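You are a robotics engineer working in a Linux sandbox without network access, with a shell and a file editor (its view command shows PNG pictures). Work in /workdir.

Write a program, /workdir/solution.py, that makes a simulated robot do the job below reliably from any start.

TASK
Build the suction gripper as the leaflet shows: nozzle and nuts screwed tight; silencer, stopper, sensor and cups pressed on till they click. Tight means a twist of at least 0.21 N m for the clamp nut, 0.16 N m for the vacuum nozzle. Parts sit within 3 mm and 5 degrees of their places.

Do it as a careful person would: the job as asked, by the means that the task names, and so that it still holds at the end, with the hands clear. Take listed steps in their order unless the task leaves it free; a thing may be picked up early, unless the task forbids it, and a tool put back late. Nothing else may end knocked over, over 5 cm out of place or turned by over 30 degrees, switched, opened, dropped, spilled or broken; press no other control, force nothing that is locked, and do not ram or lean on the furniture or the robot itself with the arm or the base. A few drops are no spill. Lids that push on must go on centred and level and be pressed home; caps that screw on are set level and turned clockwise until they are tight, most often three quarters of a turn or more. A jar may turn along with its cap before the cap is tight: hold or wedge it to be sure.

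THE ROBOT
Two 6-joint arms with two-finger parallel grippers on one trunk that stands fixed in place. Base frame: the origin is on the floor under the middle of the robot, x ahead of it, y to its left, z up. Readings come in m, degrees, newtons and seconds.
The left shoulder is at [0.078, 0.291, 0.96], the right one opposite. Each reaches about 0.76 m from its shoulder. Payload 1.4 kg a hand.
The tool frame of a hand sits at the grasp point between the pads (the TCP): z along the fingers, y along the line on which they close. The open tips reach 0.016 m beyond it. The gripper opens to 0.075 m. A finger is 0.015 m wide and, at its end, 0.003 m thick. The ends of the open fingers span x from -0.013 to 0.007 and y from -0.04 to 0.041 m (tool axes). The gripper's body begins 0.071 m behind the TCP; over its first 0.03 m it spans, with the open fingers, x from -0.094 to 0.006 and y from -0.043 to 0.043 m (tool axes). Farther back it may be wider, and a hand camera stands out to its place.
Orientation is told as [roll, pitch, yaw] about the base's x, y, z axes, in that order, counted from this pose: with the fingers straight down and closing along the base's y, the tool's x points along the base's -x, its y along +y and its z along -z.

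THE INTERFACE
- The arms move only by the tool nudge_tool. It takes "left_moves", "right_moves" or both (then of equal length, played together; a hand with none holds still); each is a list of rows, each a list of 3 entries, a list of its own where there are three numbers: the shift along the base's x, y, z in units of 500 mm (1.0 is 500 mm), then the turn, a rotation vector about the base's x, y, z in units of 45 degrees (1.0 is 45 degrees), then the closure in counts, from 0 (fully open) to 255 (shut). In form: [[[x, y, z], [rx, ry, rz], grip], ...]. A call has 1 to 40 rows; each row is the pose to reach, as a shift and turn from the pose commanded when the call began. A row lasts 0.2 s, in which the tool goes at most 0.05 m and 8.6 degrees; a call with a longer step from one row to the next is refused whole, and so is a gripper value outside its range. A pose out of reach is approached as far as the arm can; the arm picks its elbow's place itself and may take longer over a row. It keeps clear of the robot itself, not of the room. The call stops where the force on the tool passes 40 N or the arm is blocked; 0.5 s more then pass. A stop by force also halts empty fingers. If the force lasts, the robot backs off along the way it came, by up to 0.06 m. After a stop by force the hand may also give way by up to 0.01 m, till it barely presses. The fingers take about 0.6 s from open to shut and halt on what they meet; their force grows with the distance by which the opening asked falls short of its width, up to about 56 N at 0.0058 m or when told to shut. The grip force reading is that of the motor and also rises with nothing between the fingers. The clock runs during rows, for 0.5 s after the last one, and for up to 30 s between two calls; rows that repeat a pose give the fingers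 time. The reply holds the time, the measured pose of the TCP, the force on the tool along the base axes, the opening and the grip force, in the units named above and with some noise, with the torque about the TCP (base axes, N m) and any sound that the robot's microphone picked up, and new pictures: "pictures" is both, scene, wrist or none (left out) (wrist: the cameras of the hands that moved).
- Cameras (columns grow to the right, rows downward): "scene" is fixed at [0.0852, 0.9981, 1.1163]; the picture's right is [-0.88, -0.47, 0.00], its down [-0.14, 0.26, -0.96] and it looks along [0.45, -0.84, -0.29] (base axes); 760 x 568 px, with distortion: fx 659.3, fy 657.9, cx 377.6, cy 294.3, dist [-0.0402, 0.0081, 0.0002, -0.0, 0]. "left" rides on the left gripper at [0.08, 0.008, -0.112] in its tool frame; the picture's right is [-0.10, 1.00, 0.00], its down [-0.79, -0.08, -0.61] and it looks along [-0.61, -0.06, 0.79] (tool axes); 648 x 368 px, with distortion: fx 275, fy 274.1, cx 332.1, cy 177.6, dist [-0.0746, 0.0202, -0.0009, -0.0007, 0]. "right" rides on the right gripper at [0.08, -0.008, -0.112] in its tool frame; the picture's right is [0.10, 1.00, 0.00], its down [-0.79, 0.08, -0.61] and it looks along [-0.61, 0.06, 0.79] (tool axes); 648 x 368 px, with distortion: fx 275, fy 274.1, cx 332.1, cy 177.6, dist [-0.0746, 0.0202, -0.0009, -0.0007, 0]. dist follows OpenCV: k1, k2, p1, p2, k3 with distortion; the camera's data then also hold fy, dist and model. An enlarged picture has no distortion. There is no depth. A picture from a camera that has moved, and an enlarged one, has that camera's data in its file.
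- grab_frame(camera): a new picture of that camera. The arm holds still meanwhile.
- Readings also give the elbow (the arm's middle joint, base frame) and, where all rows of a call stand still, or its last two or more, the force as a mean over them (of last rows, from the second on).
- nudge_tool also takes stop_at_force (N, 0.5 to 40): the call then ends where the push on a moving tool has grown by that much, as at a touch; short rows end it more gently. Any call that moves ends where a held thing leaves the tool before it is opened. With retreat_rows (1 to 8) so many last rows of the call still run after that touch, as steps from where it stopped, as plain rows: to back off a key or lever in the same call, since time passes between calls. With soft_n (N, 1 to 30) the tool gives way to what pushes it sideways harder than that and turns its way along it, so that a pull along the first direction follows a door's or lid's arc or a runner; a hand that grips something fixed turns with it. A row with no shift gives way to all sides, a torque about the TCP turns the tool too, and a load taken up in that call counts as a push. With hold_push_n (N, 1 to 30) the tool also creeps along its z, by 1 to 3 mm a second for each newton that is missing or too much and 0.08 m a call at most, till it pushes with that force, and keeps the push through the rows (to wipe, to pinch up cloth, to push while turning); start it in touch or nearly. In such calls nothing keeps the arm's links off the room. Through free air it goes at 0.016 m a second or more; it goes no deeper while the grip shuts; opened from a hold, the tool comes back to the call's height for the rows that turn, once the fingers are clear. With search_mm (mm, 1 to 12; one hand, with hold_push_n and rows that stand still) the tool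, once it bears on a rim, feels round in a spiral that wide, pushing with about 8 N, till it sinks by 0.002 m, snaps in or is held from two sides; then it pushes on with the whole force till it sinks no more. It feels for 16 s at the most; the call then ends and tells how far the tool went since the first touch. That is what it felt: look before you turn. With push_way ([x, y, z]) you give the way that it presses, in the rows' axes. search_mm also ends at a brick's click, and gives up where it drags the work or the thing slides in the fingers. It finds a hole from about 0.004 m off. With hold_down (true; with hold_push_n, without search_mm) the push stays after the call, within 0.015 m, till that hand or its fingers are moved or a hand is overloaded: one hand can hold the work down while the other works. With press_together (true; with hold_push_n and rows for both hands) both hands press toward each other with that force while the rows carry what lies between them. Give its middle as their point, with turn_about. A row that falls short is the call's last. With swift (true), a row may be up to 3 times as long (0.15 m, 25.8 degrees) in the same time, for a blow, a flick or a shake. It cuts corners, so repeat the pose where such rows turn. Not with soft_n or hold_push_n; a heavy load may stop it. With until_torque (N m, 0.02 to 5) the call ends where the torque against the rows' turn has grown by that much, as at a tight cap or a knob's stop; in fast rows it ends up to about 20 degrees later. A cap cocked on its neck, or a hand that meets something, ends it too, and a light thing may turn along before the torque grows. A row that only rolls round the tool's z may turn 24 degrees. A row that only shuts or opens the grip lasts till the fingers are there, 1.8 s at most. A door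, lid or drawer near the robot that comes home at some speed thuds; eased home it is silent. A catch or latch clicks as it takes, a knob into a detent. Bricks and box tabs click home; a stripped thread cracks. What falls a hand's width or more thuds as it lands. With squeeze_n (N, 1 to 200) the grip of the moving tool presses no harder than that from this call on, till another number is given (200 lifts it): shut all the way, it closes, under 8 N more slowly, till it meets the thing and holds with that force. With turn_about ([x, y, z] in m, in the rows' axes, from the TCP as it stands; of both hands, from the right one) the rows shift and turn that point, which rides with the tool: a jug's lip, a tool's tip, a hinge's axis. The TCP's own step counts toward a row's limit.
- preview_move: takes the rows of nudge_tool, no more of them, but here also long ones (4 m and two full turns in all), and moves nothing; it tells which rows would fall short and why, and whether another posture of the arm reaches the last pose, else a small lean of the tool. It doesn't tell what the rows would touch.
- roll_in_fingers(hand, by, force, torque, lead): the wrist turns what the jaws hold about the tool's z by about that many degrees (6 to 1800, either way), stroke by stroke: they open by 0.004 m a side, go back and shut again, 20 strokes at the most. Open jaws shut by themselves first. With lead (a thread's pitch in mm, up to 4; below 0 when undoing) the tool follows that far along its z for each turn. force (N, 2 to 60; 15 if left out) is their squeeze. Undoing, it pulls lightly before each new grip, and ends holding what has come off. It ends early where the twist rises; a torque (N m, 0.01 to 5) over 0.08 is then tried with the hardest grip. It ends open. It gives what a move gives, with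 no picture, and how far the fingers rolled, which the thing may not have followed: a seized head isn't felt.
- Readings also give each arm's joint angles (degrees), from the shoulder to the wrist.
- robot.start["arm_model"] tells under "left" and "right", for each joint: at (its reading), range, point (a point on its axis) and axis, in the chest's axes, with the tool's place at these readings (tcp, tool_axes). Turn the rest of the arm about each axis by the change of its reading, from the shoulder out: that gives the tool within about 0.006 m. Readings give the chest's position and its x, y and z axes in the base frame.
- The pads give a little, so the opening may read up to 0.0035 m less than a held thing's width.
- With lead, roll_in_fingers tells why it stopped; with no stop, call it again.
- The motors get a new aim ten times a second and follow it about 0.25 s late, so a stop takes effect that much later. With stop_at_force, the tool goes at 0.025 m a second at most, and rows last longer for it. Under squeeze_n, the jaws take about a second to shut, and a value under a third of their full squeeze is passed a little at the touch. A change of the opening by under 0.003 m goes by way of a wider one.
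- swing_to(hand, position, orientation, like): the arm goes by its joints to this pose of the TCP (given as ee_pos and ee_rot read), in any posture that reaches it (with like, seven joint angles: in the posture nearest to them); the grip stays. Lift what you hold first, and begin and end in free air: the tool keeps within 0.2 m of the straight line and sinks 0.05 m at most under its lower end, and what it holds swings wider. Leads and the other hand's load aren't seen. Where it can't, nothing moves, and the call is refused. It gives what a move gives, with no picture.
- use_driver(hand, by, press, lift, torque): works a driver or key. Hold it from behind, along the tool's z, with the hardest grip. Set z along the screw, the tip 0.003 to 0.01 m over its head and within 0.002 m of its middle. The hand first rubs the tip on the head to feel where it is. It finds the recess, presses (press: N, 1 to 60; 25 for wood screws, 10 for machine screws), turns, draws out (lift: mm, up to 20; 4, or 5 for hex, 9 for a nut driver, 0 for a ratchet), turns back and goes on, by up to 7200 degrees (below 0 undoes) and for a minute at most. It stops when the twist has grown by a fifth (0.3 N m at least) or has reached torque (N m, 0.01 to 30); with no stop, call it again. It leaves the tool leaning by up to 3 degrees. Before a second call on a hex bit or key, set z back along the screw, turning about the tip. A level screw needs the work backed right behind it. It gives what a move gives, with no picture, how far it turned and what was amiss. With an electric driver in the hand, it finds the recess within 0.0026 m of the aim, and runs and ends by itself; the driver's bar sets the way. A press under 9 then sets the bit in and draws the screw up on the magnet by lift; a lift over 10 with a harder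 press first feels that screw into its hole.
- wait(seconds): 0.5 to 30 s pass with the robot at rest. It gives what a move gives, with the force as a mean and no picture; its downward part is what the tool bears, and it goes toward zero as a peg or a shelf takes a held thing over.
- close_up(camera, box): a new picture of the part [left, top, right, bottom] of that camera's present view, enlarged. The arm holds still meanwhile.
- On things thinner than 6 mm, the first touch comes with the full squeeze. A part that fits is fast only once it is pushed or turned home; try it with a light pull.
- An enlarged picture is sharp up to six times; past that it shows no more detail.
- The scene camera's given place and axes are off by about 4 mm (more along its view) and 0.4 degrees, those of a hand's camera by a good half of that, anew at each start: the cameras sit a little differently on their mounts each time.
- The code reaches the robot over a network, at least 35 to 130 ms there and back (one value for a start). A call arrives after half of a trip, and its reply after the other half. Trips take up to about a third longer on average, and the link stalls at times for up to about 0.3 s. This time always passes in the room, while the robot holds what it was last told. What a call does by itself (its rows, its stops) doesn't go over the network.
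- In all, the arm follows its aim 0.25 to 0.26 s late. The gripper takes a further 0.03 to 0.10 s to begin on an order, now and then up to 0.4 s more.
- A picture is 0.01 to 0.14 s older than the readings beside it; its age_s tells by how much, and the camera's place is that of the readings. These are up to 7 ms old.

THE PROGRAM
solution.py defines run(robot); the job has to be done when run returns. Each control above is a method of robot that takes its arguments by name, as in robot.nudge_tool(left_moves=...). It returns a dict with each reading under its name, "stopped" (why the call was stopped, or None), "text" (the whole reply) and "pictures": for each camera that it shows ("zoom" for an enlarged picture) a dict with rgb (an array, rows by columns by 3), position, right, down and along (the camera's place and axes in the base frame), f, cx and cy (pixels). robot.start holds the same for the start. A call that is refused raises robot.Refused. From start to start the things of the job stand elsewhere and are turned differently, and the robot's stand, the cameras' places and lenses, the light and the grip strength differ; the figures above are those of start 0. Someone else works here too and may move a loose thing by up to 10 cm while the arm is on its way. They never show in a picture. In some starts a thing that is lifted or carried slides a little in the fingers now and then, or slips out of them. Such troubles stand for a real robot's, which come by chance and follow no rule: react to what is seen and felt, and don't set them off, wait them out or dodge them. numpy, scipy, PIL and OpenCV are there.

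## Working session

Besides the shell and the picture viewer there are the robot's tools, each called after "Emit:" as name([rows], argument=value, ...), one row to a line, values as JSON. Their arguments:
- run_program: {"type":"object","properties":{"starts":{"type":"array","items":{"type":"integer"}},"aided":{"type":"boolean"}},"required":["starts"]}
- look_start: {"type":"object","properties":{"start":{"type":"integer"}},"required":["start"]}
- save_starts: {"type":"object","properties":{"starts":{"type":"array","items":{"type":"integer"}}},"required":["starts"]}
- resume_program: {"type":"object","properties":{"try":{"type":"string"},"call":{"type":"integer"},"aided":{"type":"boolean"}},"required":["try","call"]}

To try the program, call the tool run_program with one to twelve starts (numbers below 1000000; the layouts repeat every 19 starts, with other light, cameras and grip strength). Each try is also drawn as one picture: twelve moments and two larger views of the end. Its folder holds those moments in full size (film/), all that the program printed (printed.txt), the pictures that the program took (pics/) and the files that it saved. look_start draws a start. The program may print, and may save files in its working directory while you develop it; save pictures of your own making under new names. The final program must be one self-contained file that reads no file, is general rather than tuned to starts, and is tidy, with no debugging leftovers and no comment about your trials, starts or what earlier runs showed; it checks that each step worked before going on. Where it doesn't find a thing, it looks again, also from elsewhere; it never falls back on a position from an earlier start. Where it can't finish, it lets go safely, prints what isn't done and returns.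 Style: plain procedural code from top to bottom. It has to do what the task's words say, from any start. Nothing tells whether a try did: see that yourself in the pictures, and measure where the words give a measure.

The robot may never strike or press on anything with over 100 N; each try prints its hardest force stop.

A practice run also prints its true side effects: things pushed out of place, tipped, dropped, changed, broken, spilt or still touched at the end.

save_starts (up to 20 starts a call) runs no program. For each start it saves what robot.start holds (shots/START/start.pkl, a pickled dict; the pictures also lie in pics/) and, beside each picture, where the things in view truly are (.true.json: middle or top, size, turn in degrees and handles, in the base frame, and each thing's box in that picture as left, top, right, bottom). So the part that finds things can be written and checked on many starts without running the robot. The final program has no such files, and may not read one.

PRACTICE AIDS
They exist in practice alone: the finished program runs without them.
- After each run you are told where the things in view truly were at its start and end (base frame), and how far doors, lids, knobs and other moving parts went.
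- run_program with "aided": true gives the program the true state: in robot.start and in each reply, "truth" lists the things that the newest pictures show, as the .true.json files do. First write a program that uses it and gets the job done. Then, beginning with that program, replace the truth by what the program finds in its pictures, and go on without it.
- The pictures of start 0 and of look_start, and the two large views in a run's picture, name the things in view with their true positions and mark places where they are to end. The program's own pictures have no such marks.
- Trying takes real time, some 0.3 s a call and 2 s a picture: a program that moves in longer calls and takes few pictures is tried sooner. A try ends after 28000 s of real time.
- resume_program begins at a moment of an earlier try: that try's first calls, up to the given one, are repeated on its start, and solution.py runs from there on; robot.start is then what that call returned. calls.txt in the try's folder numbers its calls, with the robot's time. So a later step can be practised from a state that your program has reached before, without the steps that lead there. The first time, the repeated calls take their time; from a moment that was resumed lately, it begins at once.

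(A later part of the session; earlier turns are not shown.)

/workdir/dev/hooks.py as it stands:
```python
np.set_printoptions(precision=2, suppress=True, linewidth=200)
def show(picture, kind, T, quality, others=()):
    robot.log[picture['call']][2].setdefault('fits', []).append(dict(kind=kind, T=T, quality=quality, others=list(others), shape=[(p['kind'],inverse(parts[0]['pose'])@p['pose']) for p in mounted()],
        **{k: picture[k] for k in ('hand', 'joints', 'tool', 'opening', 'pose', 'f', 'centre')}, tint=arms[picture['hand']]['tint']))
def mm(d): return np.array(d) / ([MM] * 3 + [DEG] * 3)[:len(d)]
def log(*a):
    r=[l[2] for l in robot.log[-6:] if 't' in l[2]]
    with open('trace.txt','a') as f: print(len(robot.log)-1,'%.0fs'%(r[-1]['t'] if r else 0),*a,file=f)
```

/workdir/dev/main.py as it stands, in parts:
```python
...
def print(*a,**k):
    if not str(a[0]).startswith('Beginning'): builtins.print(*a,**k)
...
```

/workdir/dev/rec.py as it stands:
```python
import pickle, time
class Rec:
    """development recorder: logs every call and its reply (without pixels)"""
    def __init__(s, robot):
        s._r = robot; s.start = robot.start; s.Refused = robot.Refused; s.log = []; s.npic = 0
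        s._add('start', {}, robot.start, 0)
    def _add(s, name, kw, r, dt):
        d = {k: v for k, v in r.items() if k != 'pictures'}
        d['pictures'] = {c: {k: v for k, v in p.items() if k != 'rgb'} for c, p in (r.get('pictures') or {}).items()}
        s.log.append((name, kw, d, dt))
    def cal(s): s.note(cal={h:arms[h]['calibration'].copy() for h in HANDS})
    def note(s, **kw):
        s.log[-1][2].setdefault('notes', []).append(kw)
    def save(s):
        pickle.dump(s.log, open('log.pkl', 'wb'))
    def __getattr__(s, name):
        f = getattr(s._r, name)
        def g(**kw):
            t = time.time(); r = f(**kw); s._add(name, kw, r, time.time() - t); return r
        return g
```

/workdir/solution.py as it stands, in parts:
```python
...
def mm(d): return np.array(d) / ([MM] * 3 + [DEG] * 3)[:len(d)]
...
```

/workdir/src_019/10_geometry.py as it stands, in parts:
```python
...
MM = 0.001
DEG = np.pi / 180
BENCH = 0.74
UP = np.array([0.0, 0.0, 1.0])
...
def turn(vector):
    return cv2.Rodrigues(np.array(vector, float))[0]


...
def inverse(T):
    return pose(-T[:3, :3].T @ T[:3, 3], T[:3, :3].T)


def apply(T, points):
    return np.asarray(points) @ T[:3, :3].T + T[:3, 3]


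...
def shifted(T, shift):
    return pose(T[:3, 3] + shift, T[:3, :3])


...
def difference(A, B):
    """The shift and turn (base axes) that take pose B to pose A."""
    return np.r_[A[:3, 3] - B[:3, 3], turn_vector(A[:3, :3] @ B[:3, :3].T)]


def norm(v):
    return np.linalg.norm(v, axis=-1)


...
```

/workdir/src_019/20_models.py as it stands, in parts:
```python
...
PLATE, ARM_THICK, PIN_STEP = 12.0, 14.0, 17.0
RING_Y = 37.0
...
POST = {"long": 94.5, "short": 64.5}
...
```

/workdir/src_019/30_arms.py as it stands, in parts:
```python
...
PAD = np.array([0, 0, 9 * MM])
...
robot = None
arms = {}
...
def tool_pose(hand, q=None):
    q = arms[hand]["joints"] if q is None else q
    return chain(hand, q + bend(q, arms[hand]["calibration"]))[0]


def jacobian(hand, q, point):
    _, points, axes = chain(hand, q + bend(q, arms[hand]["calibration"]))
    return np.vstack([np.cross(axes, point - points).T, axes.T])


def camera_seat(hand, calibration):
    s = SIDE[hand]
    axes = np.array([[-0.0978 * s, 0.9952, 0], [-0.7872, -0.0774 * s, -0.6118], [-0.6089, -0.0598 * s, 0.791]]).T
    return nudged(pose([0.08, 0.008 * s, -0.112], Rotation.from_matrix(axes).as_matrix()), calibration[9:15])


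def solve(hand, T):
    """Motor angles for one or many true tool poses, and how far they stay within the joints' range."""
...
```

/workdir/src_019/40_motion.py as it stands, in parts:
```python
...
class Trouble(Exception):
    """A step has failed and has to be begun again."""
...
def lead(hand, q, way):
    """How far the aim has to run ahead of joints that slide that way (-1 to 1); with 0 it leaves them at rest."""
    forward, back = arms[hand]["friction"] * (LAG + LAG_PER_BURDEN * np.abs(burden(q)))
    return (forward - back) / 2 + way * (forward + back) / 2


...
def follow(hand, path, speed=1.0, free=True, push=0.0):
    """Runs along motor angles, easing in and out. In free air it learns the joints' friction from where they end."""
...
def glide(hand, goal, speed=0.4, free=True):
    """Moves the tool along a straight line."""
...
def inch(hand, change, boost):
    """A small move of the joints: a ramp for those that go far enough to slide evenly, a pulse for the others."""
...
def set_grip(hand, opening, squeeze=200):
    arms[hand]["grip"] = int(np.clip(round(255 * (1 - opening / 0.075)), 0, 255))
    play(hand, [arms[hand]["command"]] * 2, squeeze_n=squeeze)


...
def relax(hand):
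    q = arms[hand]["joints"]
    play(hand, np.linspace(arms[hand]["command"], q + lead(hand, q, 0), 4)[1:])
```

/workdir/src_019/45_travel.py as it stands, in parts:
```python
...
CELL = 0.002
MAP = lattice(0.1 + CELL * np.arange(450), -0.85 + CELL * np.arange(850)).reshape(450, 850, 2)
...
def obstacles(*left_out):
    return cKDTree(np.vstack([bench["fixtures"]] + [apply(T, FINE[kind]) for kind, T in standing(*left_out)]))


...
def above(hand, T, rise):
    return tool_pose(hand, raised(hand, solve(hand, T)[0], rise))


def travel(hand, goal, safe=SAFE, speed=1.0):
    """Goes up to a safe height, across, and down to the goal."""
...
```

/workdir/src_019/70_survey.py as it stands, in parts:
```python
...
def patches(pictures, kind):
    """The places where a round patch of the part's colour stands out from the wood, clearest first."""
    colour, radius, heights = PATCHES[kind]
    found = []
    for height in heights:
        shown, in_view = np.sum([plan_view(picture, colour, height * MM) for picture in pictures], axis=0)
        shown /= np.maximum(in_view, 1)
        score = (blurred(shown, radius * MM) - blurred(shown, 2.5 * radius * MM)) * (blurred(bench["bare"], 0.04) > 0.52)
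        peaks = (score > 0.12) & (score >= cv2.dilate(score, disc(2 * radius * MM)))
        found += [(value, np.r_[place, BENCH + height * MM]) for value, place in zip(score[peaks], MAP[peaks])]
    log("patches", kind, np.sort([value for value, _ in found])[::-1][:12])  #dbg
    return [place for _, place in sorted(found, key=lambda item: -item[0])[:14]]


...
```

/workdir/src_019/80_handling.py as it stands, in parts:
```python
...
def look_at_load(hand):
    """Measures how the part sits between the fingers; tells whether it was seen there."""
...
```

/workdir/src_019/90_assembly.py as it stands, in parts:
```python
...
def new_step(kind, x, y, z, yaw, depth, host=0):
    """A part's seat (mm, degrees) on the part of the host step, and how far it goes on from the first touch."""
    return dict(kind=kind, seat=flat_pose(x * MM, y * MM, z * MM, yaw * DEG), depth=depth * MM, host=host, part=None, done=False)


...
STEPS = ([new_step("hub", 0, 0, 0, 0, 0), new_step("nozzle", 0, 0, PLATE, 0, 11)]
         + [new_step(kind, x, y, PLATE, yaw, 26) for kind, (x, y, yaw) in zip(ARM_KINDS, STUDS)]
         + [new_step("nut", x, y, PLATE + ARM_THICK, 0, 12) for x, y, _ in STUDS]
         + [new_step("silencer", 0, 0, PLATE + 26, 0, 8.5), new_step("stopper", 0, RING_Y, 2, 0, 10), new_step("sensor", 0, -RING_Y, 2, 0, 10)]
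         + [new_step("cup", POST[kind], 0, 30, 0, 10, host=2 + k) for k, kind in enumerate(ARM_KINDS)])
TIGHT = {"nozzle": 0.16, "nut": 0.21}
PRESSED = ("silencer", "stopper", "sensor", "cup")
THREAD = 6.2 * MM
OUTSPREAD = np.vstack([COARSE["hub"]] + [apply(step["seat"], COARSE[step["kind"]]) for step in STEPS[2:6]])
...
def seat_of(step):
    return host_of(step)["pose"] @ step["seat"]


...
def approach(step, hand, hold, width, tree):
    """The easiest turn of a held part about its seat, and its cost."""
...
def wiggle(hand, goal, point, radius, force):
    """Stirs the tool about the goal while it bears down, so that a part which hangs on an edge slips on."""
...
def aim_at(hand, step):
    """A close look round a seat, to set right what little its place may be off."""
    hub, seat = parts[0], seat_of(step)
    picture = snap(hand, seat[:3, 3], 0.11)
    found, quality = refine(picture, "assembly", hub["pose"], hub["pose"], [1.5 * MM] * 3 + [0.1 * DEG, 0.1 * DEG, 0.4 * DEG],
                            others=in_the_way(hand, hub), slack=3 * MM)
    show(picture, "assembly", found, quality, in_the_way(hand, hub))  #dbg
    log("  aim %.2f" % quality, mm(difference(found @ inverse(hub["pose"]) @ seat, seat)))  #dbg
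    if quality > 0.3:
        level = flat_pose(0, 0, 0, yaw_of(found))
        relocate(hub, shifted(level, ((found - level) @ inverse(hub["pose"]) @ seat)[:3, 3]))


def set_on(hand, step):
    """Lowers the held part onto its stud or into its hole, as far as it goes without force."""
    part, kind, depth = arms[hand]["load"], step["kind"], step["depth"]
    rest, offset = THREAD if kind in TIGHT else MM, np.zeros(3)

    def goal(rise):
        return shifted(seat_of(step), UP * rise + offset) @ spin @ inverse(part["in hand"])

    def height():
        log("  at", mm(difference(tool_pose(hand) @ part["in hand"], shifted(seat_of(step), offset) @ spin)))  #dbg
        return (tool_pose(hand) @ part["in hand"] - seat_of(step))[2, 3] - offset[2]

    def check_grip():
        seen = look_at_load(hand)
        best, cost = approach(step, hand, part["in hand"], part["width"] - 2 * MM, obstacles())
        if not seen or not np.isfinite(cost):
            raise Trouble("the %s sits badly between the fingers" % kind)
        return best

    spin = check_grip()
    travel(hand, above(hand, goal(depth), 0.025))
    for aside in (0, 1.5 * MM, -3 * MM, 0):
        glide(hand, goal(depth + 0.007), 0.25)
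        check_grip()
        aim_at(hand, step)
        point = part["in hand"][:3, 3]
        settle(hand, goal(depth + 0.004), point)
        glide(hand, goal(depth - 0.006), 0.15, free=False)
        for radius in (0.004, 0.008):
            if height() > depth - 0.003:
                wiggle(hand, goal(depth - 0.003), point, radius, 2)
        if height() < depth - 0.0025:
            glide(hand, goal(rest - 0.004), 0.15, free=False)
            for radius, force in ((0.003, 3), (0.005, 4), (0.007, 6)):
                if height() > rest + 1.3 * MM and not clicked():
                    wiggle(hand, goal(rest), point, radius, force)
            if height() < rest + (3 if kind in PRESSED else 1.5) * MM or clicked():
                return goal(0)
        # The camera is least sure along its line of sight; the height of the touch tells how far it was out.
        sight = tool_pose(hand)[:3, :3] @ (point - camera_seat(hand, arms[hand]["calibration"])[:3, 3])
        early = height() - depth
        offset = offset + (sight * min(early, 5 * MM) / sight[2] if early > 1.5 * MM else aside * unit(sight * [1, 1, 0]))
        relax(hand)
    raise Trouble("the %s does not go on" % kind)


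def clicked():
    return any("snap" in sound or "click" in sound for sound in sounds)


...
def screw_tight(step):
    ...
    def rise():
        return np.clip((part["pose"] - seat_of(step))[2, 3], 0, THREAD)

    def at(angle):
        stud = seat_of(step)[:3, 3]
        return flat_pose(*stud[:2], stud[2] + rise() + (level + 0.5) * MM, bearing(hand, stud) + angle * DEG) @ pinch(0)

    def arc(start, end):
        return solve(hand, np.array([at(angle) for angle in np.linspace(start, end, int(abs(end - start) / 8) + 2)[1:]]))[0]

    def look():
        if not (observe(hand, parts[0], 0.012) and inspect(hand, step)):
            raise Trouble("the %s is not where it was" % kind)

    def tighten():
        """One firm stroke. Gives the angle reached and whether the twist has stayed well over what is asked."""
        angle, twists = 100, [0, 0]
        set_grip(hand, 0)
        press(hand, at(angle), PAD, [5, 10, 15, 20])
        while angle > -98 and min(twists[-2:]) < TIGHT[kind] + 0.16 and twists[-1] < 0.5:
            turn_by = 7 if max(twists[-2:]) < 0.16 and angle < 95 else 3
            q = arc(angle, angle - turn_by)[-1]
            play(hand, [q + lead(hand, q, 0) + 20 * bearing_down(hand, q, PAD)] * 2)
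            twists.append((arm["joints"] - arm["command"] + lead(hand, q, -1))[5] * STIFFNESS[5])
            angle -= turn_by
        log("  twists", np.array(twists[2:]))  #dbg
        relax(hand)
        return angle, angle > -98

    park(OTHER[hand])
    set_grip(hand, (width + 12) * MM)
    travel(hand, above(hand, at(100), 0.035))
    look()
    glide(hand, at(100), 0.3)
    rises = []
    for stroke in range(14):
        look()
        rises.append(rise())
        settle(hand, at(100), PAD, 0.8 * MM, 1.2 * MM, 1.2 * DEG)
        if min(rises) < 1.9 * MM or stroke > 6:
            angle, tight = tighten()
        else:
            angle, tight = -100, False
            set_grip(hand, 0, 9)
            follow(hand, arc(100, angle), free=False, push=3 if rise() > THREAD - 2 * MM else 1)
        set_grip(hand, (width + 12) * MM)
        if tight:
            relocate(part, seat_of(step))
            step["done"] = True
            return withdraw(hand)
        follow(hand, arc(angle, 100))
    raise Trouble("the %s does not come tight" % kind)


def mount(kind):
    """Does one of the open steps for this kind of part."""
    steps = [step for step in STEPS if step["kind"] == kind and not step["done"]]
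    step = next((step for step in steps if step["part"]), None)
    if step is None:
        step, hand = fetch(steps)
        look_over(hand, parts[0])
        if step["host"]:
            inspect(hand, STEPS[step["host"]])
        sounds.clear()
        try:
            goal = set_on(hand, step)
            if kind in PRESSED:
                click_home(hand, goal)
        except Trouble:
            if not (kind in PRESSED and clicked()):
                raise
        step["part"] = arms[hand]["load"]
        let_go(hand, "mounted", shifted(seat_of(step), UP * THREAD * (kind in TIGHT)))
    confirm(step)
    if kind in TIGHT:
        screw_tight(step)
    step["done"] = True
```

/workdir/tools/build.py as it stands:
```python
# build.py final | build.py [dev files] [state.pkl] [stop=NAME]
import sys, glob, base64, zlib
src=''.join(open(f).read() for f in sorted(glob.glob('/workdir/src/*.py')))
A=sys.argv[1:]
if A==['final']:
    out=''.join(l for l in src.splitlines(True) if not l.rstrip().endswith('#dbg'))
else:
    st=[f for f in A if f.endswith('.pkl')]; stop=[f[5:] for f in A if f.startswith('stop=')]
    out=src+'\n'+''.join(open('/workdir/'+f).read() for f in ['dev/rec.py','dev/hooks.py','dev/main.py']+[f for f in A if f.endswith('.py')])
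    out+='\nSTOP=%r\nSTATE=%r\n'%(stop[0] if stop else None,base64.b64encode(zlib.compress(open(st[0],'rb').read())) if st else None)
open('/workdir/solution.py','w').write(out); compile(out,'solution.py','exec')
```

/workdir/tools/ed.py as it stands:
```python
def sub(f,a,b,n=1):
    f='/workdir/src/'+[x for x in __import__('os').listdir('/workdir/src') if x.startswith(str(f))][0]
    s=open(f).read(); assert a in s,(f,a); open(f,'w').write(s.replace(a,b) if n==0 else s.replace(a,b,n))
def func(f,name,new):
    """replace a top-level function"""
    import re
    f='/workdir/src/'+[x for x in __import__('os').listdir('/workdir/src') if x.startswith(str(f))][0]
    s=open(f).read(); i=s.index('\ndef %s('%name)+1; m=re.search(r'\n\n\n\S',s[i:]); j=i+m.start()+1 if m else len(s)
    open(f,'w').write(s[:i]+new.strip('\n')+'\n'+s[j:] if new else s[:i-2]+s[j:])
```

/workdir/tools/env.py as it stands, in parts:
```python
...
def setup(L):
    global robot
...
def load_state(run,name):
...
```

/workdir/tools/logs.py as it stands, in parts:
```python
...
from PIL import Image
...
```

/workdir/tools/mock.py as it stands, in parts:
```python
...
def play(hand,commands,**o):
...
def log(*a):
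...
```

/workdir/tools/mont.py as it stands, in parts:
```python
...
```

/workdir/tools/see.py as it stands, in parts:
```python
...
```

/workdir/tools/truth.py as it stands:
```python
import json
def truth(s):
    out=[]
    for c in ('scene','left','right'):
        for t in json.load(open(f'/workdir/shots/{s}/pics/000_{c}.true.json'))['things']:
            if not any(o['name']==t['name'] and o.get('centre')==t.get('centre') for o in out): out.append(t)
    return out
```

View /tmp/m.png

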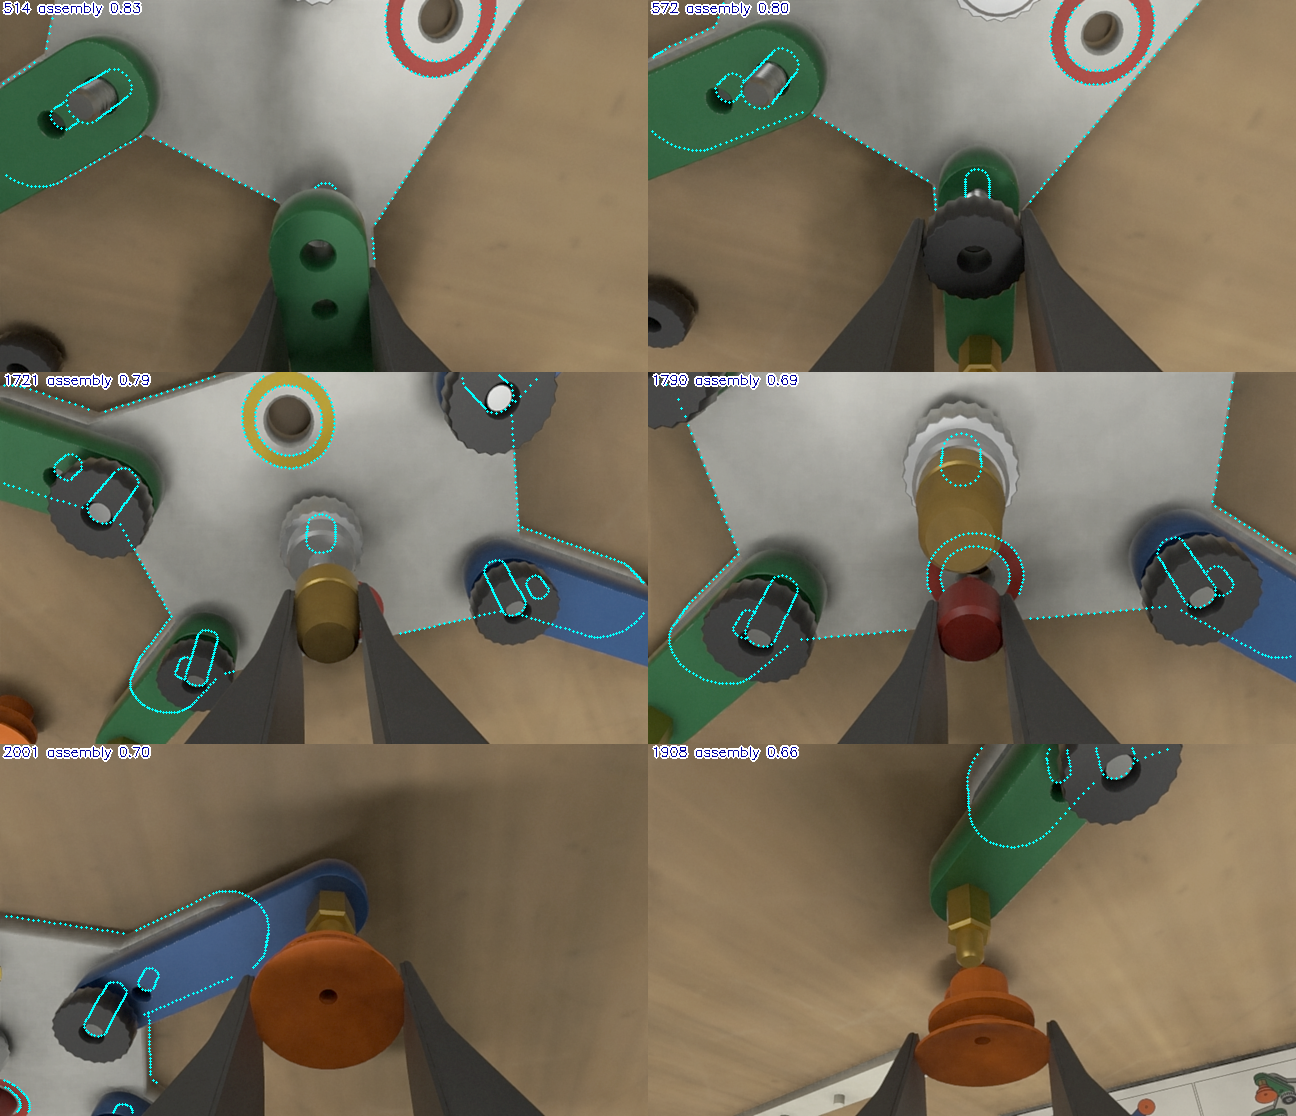

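```bash
cd /workdir && cat > /tmp/a.py <<'E'
exec(open('/workdir/tools/env.py').read())
L=load_log('019'); setup(L); load_state('019','16')
# play operator states for several widths
W=np.array([.03,.08,.15,.3])*DEG
z=None; obs=[]; touched=0
for i,l in enumerate(L):
    for n in l[2].get('notes',[]):
        if n.get('h')=='left':
            q=n['q']; z=np.tile(q,(4,1)) if z is None else np.clip(z,q-W[:,None],q+W[:,None]); s=(q-z)/W[:,None]; eff=n['cmd']-q
    F=l[2].get('fits')
    if F and F[-1]['kind']=='assembly' and F[-1]['hand']=='left' and F[-1]['quality']>.6 and i>200: obs.append((i,F[-1]['T'],F[-1]['joints'],s.copy(),eff))
print(len(obs))
for w in range(5):
    A=[];b=[]
    for o1,o2 in zip(obs,obs[1:]):
        f=lambda o: jacobian('left',o[2],o[1][:3,3])*(o[3][w]*DEG if w<4 else o[4])
        d=difference(o2[1],o1[1]); sc=np.r_[[1/MM]*3,[3/DEG]*3]
        if norm(d[:3])<.005: A.append(((f(o1)-f(o2))*sc[:,None])); b.append(d*sc)
    A=np.vstack(A); b=np.concatenate(b); x=np.linalg.lstsq(A,b,rcond=None)[0]
    print(w,np.array2string(x,precision=3),b.reshape(-1,6).std(0),(b-A@x).reshape(-1,6).std(0))
E
python3 /tmp/a.py; f=runs/019_start0/trace.txt;  awk '($1>=533 && $1<=552)||($1>=1739&&$1<1746)' $f | uniq | cut -c1-80
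```

```text
110
0 [-0.064  0.004  0.011 -0.007 -0.009 -0.009] [0.59 0.87 0.38 0.11 0.11 0.41] [0.55 0.72 0.39 0.11 0.11 0.33]
1 [-0.068  0.004  0.013 -0.008  0.004 -0.008] [0.59 0.87 0.38 0.11 0.11 0.41] [0.54 0.72 0.39 0.11 0.11 0.35]
2 [-0.067  0.005  0.013 -0.009  0.019 -0.007] [0.59 0.87 0.38 0.11 0.11 0.41] [0.54 0.73 0.39 0.12 0.1  0.35]
3 [-0.062  0.004  0.012 -0.01   0.035 -0.007] [0.59 0.87 0.38 0.11 0.11 0.41] [0.54 0.73 0.39 0.13 0.1  0.36]
4 [-0.396 -0.036  0.037 -0.025  0.048 -0.149] [0.59 0.87 0.38 0.11 0.11 0.41] [0.56 0.79 0.38 0.11 0.13 0.36]
533 1004s   in hand 0.64 [-0.14  0.    0.14 -0.06 -0.11 -0.08]
534 1004s   aim 0.82 [-0.3  -0.9  -0.17 -0.01  0.01 -0.09]
536 1008s   at [ 2.07 -0.48 26.58 -0.26 -0.41  0.09]
537 1012s   at [ 0.5  -1.27 26.37 -0.36 -0.4   0.71]
538 1016s   at [-0.53  0.8  23.62  0.13 -0.12  1.09]
541 1019s   in hand 0.68 [ 0.02  0.02  0.   -0.04 -0.01 -0.07]
542 1019s   aim 0.80 [ 0.03  0.73  0.17 -0.01  0.02  0.03]
547 1027s   at [ 0.91 -0.61 21.36 -0.03 -0.17  0.13]
548 1030s   at [ 1.15 -0.46  0.76 -0.02 -0.23  0.14]
1739 2857s   at [ 1.44 -0.74  4.31 -0.5  -0.55  0.07]
1740 2861s   at [ 0.63 -0.8   0.43 -0.45 -0.44  0.68]
1741 2862s   press 4 [ 0.8  -0.89  0.12 -0.48 -0.51  0.67]
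1742 2863s heard snap
1742 2863s   press 8 [ 0.66 -0.97 -2.97 -0.39 -0.39  0.6 ]
```

```bash
cd /workdir && python3 - <<'E'
import sys; sys.path.insert(0,'/workdir/tools')
from ed import *
func(40,'correction','''
def correction(hand, goal, point, gauge):
    """The least change of the joints that brings a point of the tool to where the goal has it, and the miss by the gauge."""
    T = tool_pose(hand)
    miss = gauge @ np.r_[apply(goal, point) - apply(T, point), difference(goal, T)[3:]]
    J = gauge @ jacobian(hand, arms[hand]["joints"], apply(T, point))
    ease = np.array([0.2, 0.3, 0.3, 1.2, 1.2, 1.2]) * DEG * max(1, norm(miss) / 2)
    used = np.ones(6)
    for _ in range(3):
        change = np.linalg.solve((J * used).T @ (J * used) + np.diag(ease ** -2), (J * used).T @ miss)
        used = np.abs(change) > np.array([0.1, 0.1, 0.15, 0.03, 0.03, 0.12]) * DEG
    return change * used, max(norm(miss[:2]), np.abs(miss[2:]).max())
''')
func(40,'settle','''
def settle(hand, goal, point, across, height, tilt=0.8 * DEG, way=UP):
    """Works a point of the tool onto the line that runs that way through its goal, against the joints' stiction.
    Each joint is pushed harder or softer by how it answered."""
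    gauge, boost = np.diag(1 / np.array([across, across, height, tilt, tilt, tilt])), np.zeros(6)
    gauge[:2, 2] = -way[:2] / way[2] / across
    for attempt in range(20):
        change, miss = correction(hand, goal, point, gauge)
        if miss < 1 + attempt / 8:
            robot.note(settle=(attempt, miss, across))  #dbg
            return
        boost += np.clip((change - inch(hand, change, boost)) * np.sign(change), -0.3 * DEG, 0.15 * DEG)
    arms[hand]["adrift"] = True
    raise Trouble("the %s arm does not come to its place" % hand)
''')
func(90,'set_on','''
def set_on(hand, step):
    """Lowers the held part onto its stud or into its hole, as far as it goes without force."""
    arm, kind, depth = arms[hand], step["kind"], step["depth"]
    part, rest, offset = arm["load"], THREAD.get(kind, MM), np.zeros(3)

    def goal(rise):
        return shifted(seat_of(step), UP * rise + offset) @ spin @ inverse(part["in hand"])

    def height():
        log("  at", mm(difference(tool_pose(hand) @ part["in hand"], seat_of(step) @ spin)))  #dbg
        return (tool_pose(hand) @ part["in hand"] - seat_of(step))[2, 3] - offset[2]

    def check_grip():
        seen = look_at_load(hand)
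        best, cost = approach(step, hand, part["in hand"], part["width"] - 2 * MM, obstacles())
        if not seen or not np.isfinite(cost):
            raise Trouble("the %s sits badly between the fingers" % kind)
        return best

    def dip():
        """Only the shoulder moves for the last few millimetres, so that stiction can't throw the part off its way."""
        shoulder = np.eye(6)[1]
        for _ in range(2):
            aim_at(hand, step)
            way = jacobian(hand, arm["joints"], apply(goal(depth), point))[:3, 1]
            settle(hand, shifted(goal(depth), way / way[2] * 4.5 * MM), point, 0.25 * MM, 1.5 * MM, way=way)
        log("  from", offset / MM); height()  #dbg
        q = arm["joints"]
        play(hand, [q + shoulder * sunk * MM / -way[2] + lead(hand, q, shoulder) for sunk in (1, 2.5, 4, 5, 6, 7, 9, 11, 12)])

    spin = check_grip()
    travel(hand, above(hand, goal(depth), 0.025))
    for attempt in range(1, 10):
        glide(hand, goal(depth + 0.006), 0.25)
        check_grip()
        point = part["in hand"][:3, 3]
        dip()
        if height() > depth - 2 * MM:
            early = np.clip(height() - depth, -2 * MM, 6 * MM)
            wiggle(hand, goal(depth - 0.003), point, 0.006, 4)
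        if height() < depth - 2 * MM:
            early = 0
            glide(hand, goal(rest - 0.004), 0.15, free=False)
            for radius, force in ((0.004, 4), (0.006, 5), (0.008, 6)):
                if height() > rest + 1.3 * MM and not clicked():
                    wiggle(hand, goal(rest), point, radius, force)
            if height() < rest + (3 if kind in PRESSED else 2) * MM or clicked():
                return goal(0)
        # The camera is least sure along its line of sight, and the height of the touch tells how far it was out.
        # Further tries also spread over a widening spiral.
        sight = tool_pose(hand)[:3, :3] @ (point - camera_seat(hand, arm["calibration"])[:3, 3])
        offset = sight / sight[2] * (offset[2] + early) + turn(UP * 2.4 * attempt)[0] * np.sqrt(attempt - 1) * 0.9 * MM
        relax(hand)
    raise Trouble("the %s does not go on" % kind)
''')
sub(90,'''        if height() > depth - 2 * MM:
            early = np.clip(height() - depth, -2 * MM, 6 * MM)
            wiggle''','''        early = np.clip(height() - depth, -2 * MM, 6 * MM)
        if early > -2 * MM:
            wiggle''')
sub(90,'THREAD = 6.2 * MM','''# How high a threaded part rests before it is turned, and how far it goes down in a turn.
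THREAD = {"nozzle": 6.2 * MM, "nut": 7.5 * MM}
PITCH = {"nozzle": 1.5 * MM, "nut": 1.25 * MM}''')
sub(90,'UP * THREAD * (kind in TIGHT)','UP * THREAD.get(kind, 0)')
sub(90,'[2, 3], 0, THREAD)','[2, 3], 0, THREAD[kind])')
sub(90,'[1.5 * MM] * 3 + [0.1 * DEG, 0.1 * DEG, 0.4 * DEG]','[1.5 * MM, 1.5 * MM, 0.15 * MM, 0.1 * DEG, 0.1 * DEG, 0.4 * DEG]')
sub(90,'PLATE, yaw, 26)','PLATE, yaw, 26.3)')
sub(90,'PLATE + ARM_THICK, 0, 12)','PLATE + ARM_THICK, 0, 11.5)')
sub(90,'0, 8.5), new_step("stopper", 0, RING_Y, 2, 0, 10), new_step("sensor", 0, -RING_Y, 2, 0, 10)]','0, 6.5), new_step("stopper", 0, RING_Y, 2, 0, 9), new_step("sensor", 0, -RING_Y, 2, 0, 9)]')
sub(90,'0, 30, 0, 10, host','0, 30, 0, 8, host')
sub(90,'''        angle, twists = 100, [0, 0]
''','''        angle, twists, tight = 100, [0, 0], False
''')
sub(90,'while angle > -98 and min(twists[-2:]) < TIGHT[kind] + 0.16 and twists[-1] < 0.5:','while angle > -98 and not tight:')
sub(90,'''            angle -= turn_by
''','''            angle -= turn_by
            tight = min(twists[-2:]) > TIGHT[kind] + 0.16 or twists[-1] > 0.5
''')
sub(90,'return angle, angle > -98','return angle, tight')
s=open('/workdir/src/90_assembly.py').read()
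a=s[s.index('    rises = []\n'):s.index('        set_grip(hand, (width + 12) * MM)\n        if tight')]
sub(90,a,'''    rises = [np.inf, np.inf]
    for _ in range(22):
        look()
        rises.append(rise())
        settle(hand, at(100), PAD, 0.9 * MM, 1.3 * MM, 1.2 * DEG)
        free_turn = min(200, 360 * (min(rises) / PITCH[kind] - 0.6))
        if free_turn < 50 or rises[-3] - rises[-1] < 0.3 * MM:
            angle, tight = tighten()
        else:
            angle, tight = 100 - free_turn, False
            set_grip(hand, 0, 9)
            follow(hand, arc(100, angle), free=False, push=3 if rise() > THREAD[kind] - MM else 1)
''')
sub(90,'''        if tight:
            relocate''','''        if tight and rise() < 2.2 * MM:
            relocate''')
# arms: look at the middle of the whole patch
sub(70,'''        found += [(value, np.r_[place, BENCH + height * MM]) for value, place in zip(score[peaks], MAP[peaks])]
''','''        blobs, _, middles = cv2.connectedComponentsWithStats((score > 0.12).astype(np.uint8))[1:]
        places = middles[blobs[peaks], ::-1] * CELL + MAP[0, 0] if kind in POST else MAP[peaks]
        found += [(value, np.r_[place, BENCH + height * MM]) for value, place in zip(score[peaks], places)]
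''')
E
python3 tools/see.py 019 360,390,392,394 2 .6; awk '$1<130' runs/019_start0/trace.txt | grep try | awk '{printf "%s %s; ",$4,$NF}'; python3 tools/mock.py 019 survey | tail -2
```

```text
long 0.31; long 0.43; long 0.60; long 0.75; long 0.73; short 0.35; short 0.83; short 0.81; cup 0.84; cup 0.85; cup 0.84; cup 0.86; sensor 0.60; sensor lying; sensor 0.62; stopper 0.83; silencer 0.57; nut 0.86; nut 0.91; nut 0.88; nut 0.86; nozzle 0.78;  48 pick cup [0.36 0.   0.74] {'hand': 'left', 'lean': 0, 'rank': 0} 0.6
[]
```

View /tmp/m.png

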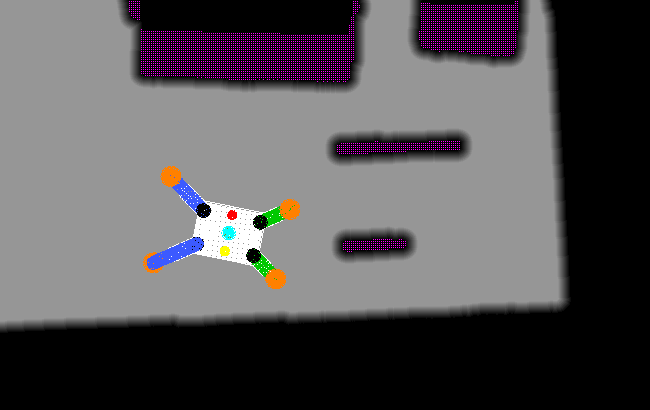

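```bash
cd /workdir && awk '$1<130' runs/019_start0/trace.txt | grep -E "try (long|sensor|silencer|short)" | cut -c1-70; c=$(awk '$1<130' runs/019_start0/trace.txt | grep -E "try (sensor|silencer)|long.* 0.60" | awk '{printf "%s,",$1}'); python3 tools/see.py 019 ${c}390 3 .6
```

```text
71 140s   try long [0.46 0.45 0.75] 0.31 
73 143s   try long [0.57 0.52 0.75] 0.43 
75 146s   try long [0.63 0.58 0.75] 0.60 
77 149s   try long [0.51 0.39 0.75] 0.75 
79 152s   try long [0.6  0.55 0.75] 0.73 
81 157s   try short [0.38 0.56 0.75] 0.35 
83 161s   try short [0.66 0.36 0.75] 0.83 
85 165s   try short [0.37 0.53 0.75] 0.81 
102 205s   try sensor [ 0.45 -0.24  0.79] 0.60 
105 213s   try sensor [0.61 0.4  0.79] 0.30 lying
108 221s   try sensor [ 0.48 -0.25  0.75] 0.62 
116 242s   try silencer [ 0.33 -0.07  0.75] 0.57 
```

View /tmp/m.png

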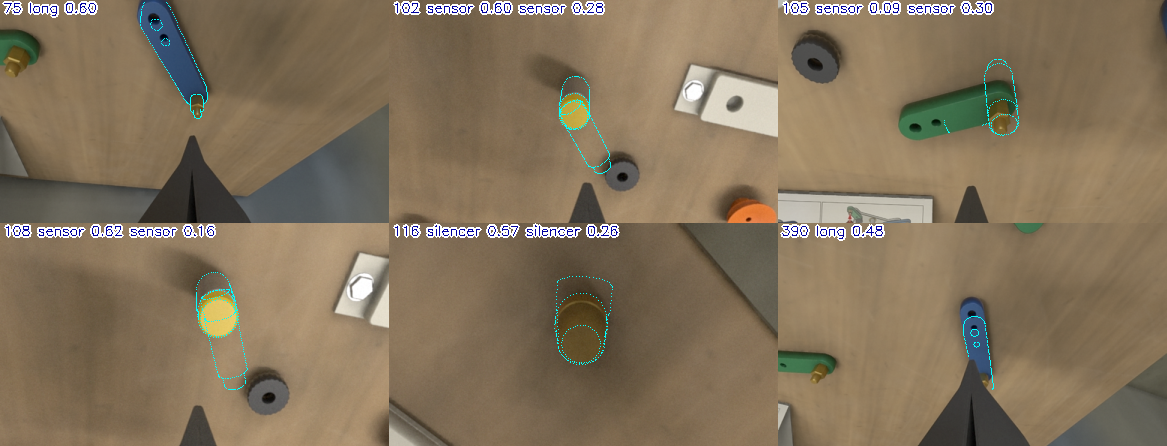

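```bash
cd /workdir && python3 tools/build.py && cp -r src src_020
```

```text
(no output)
```

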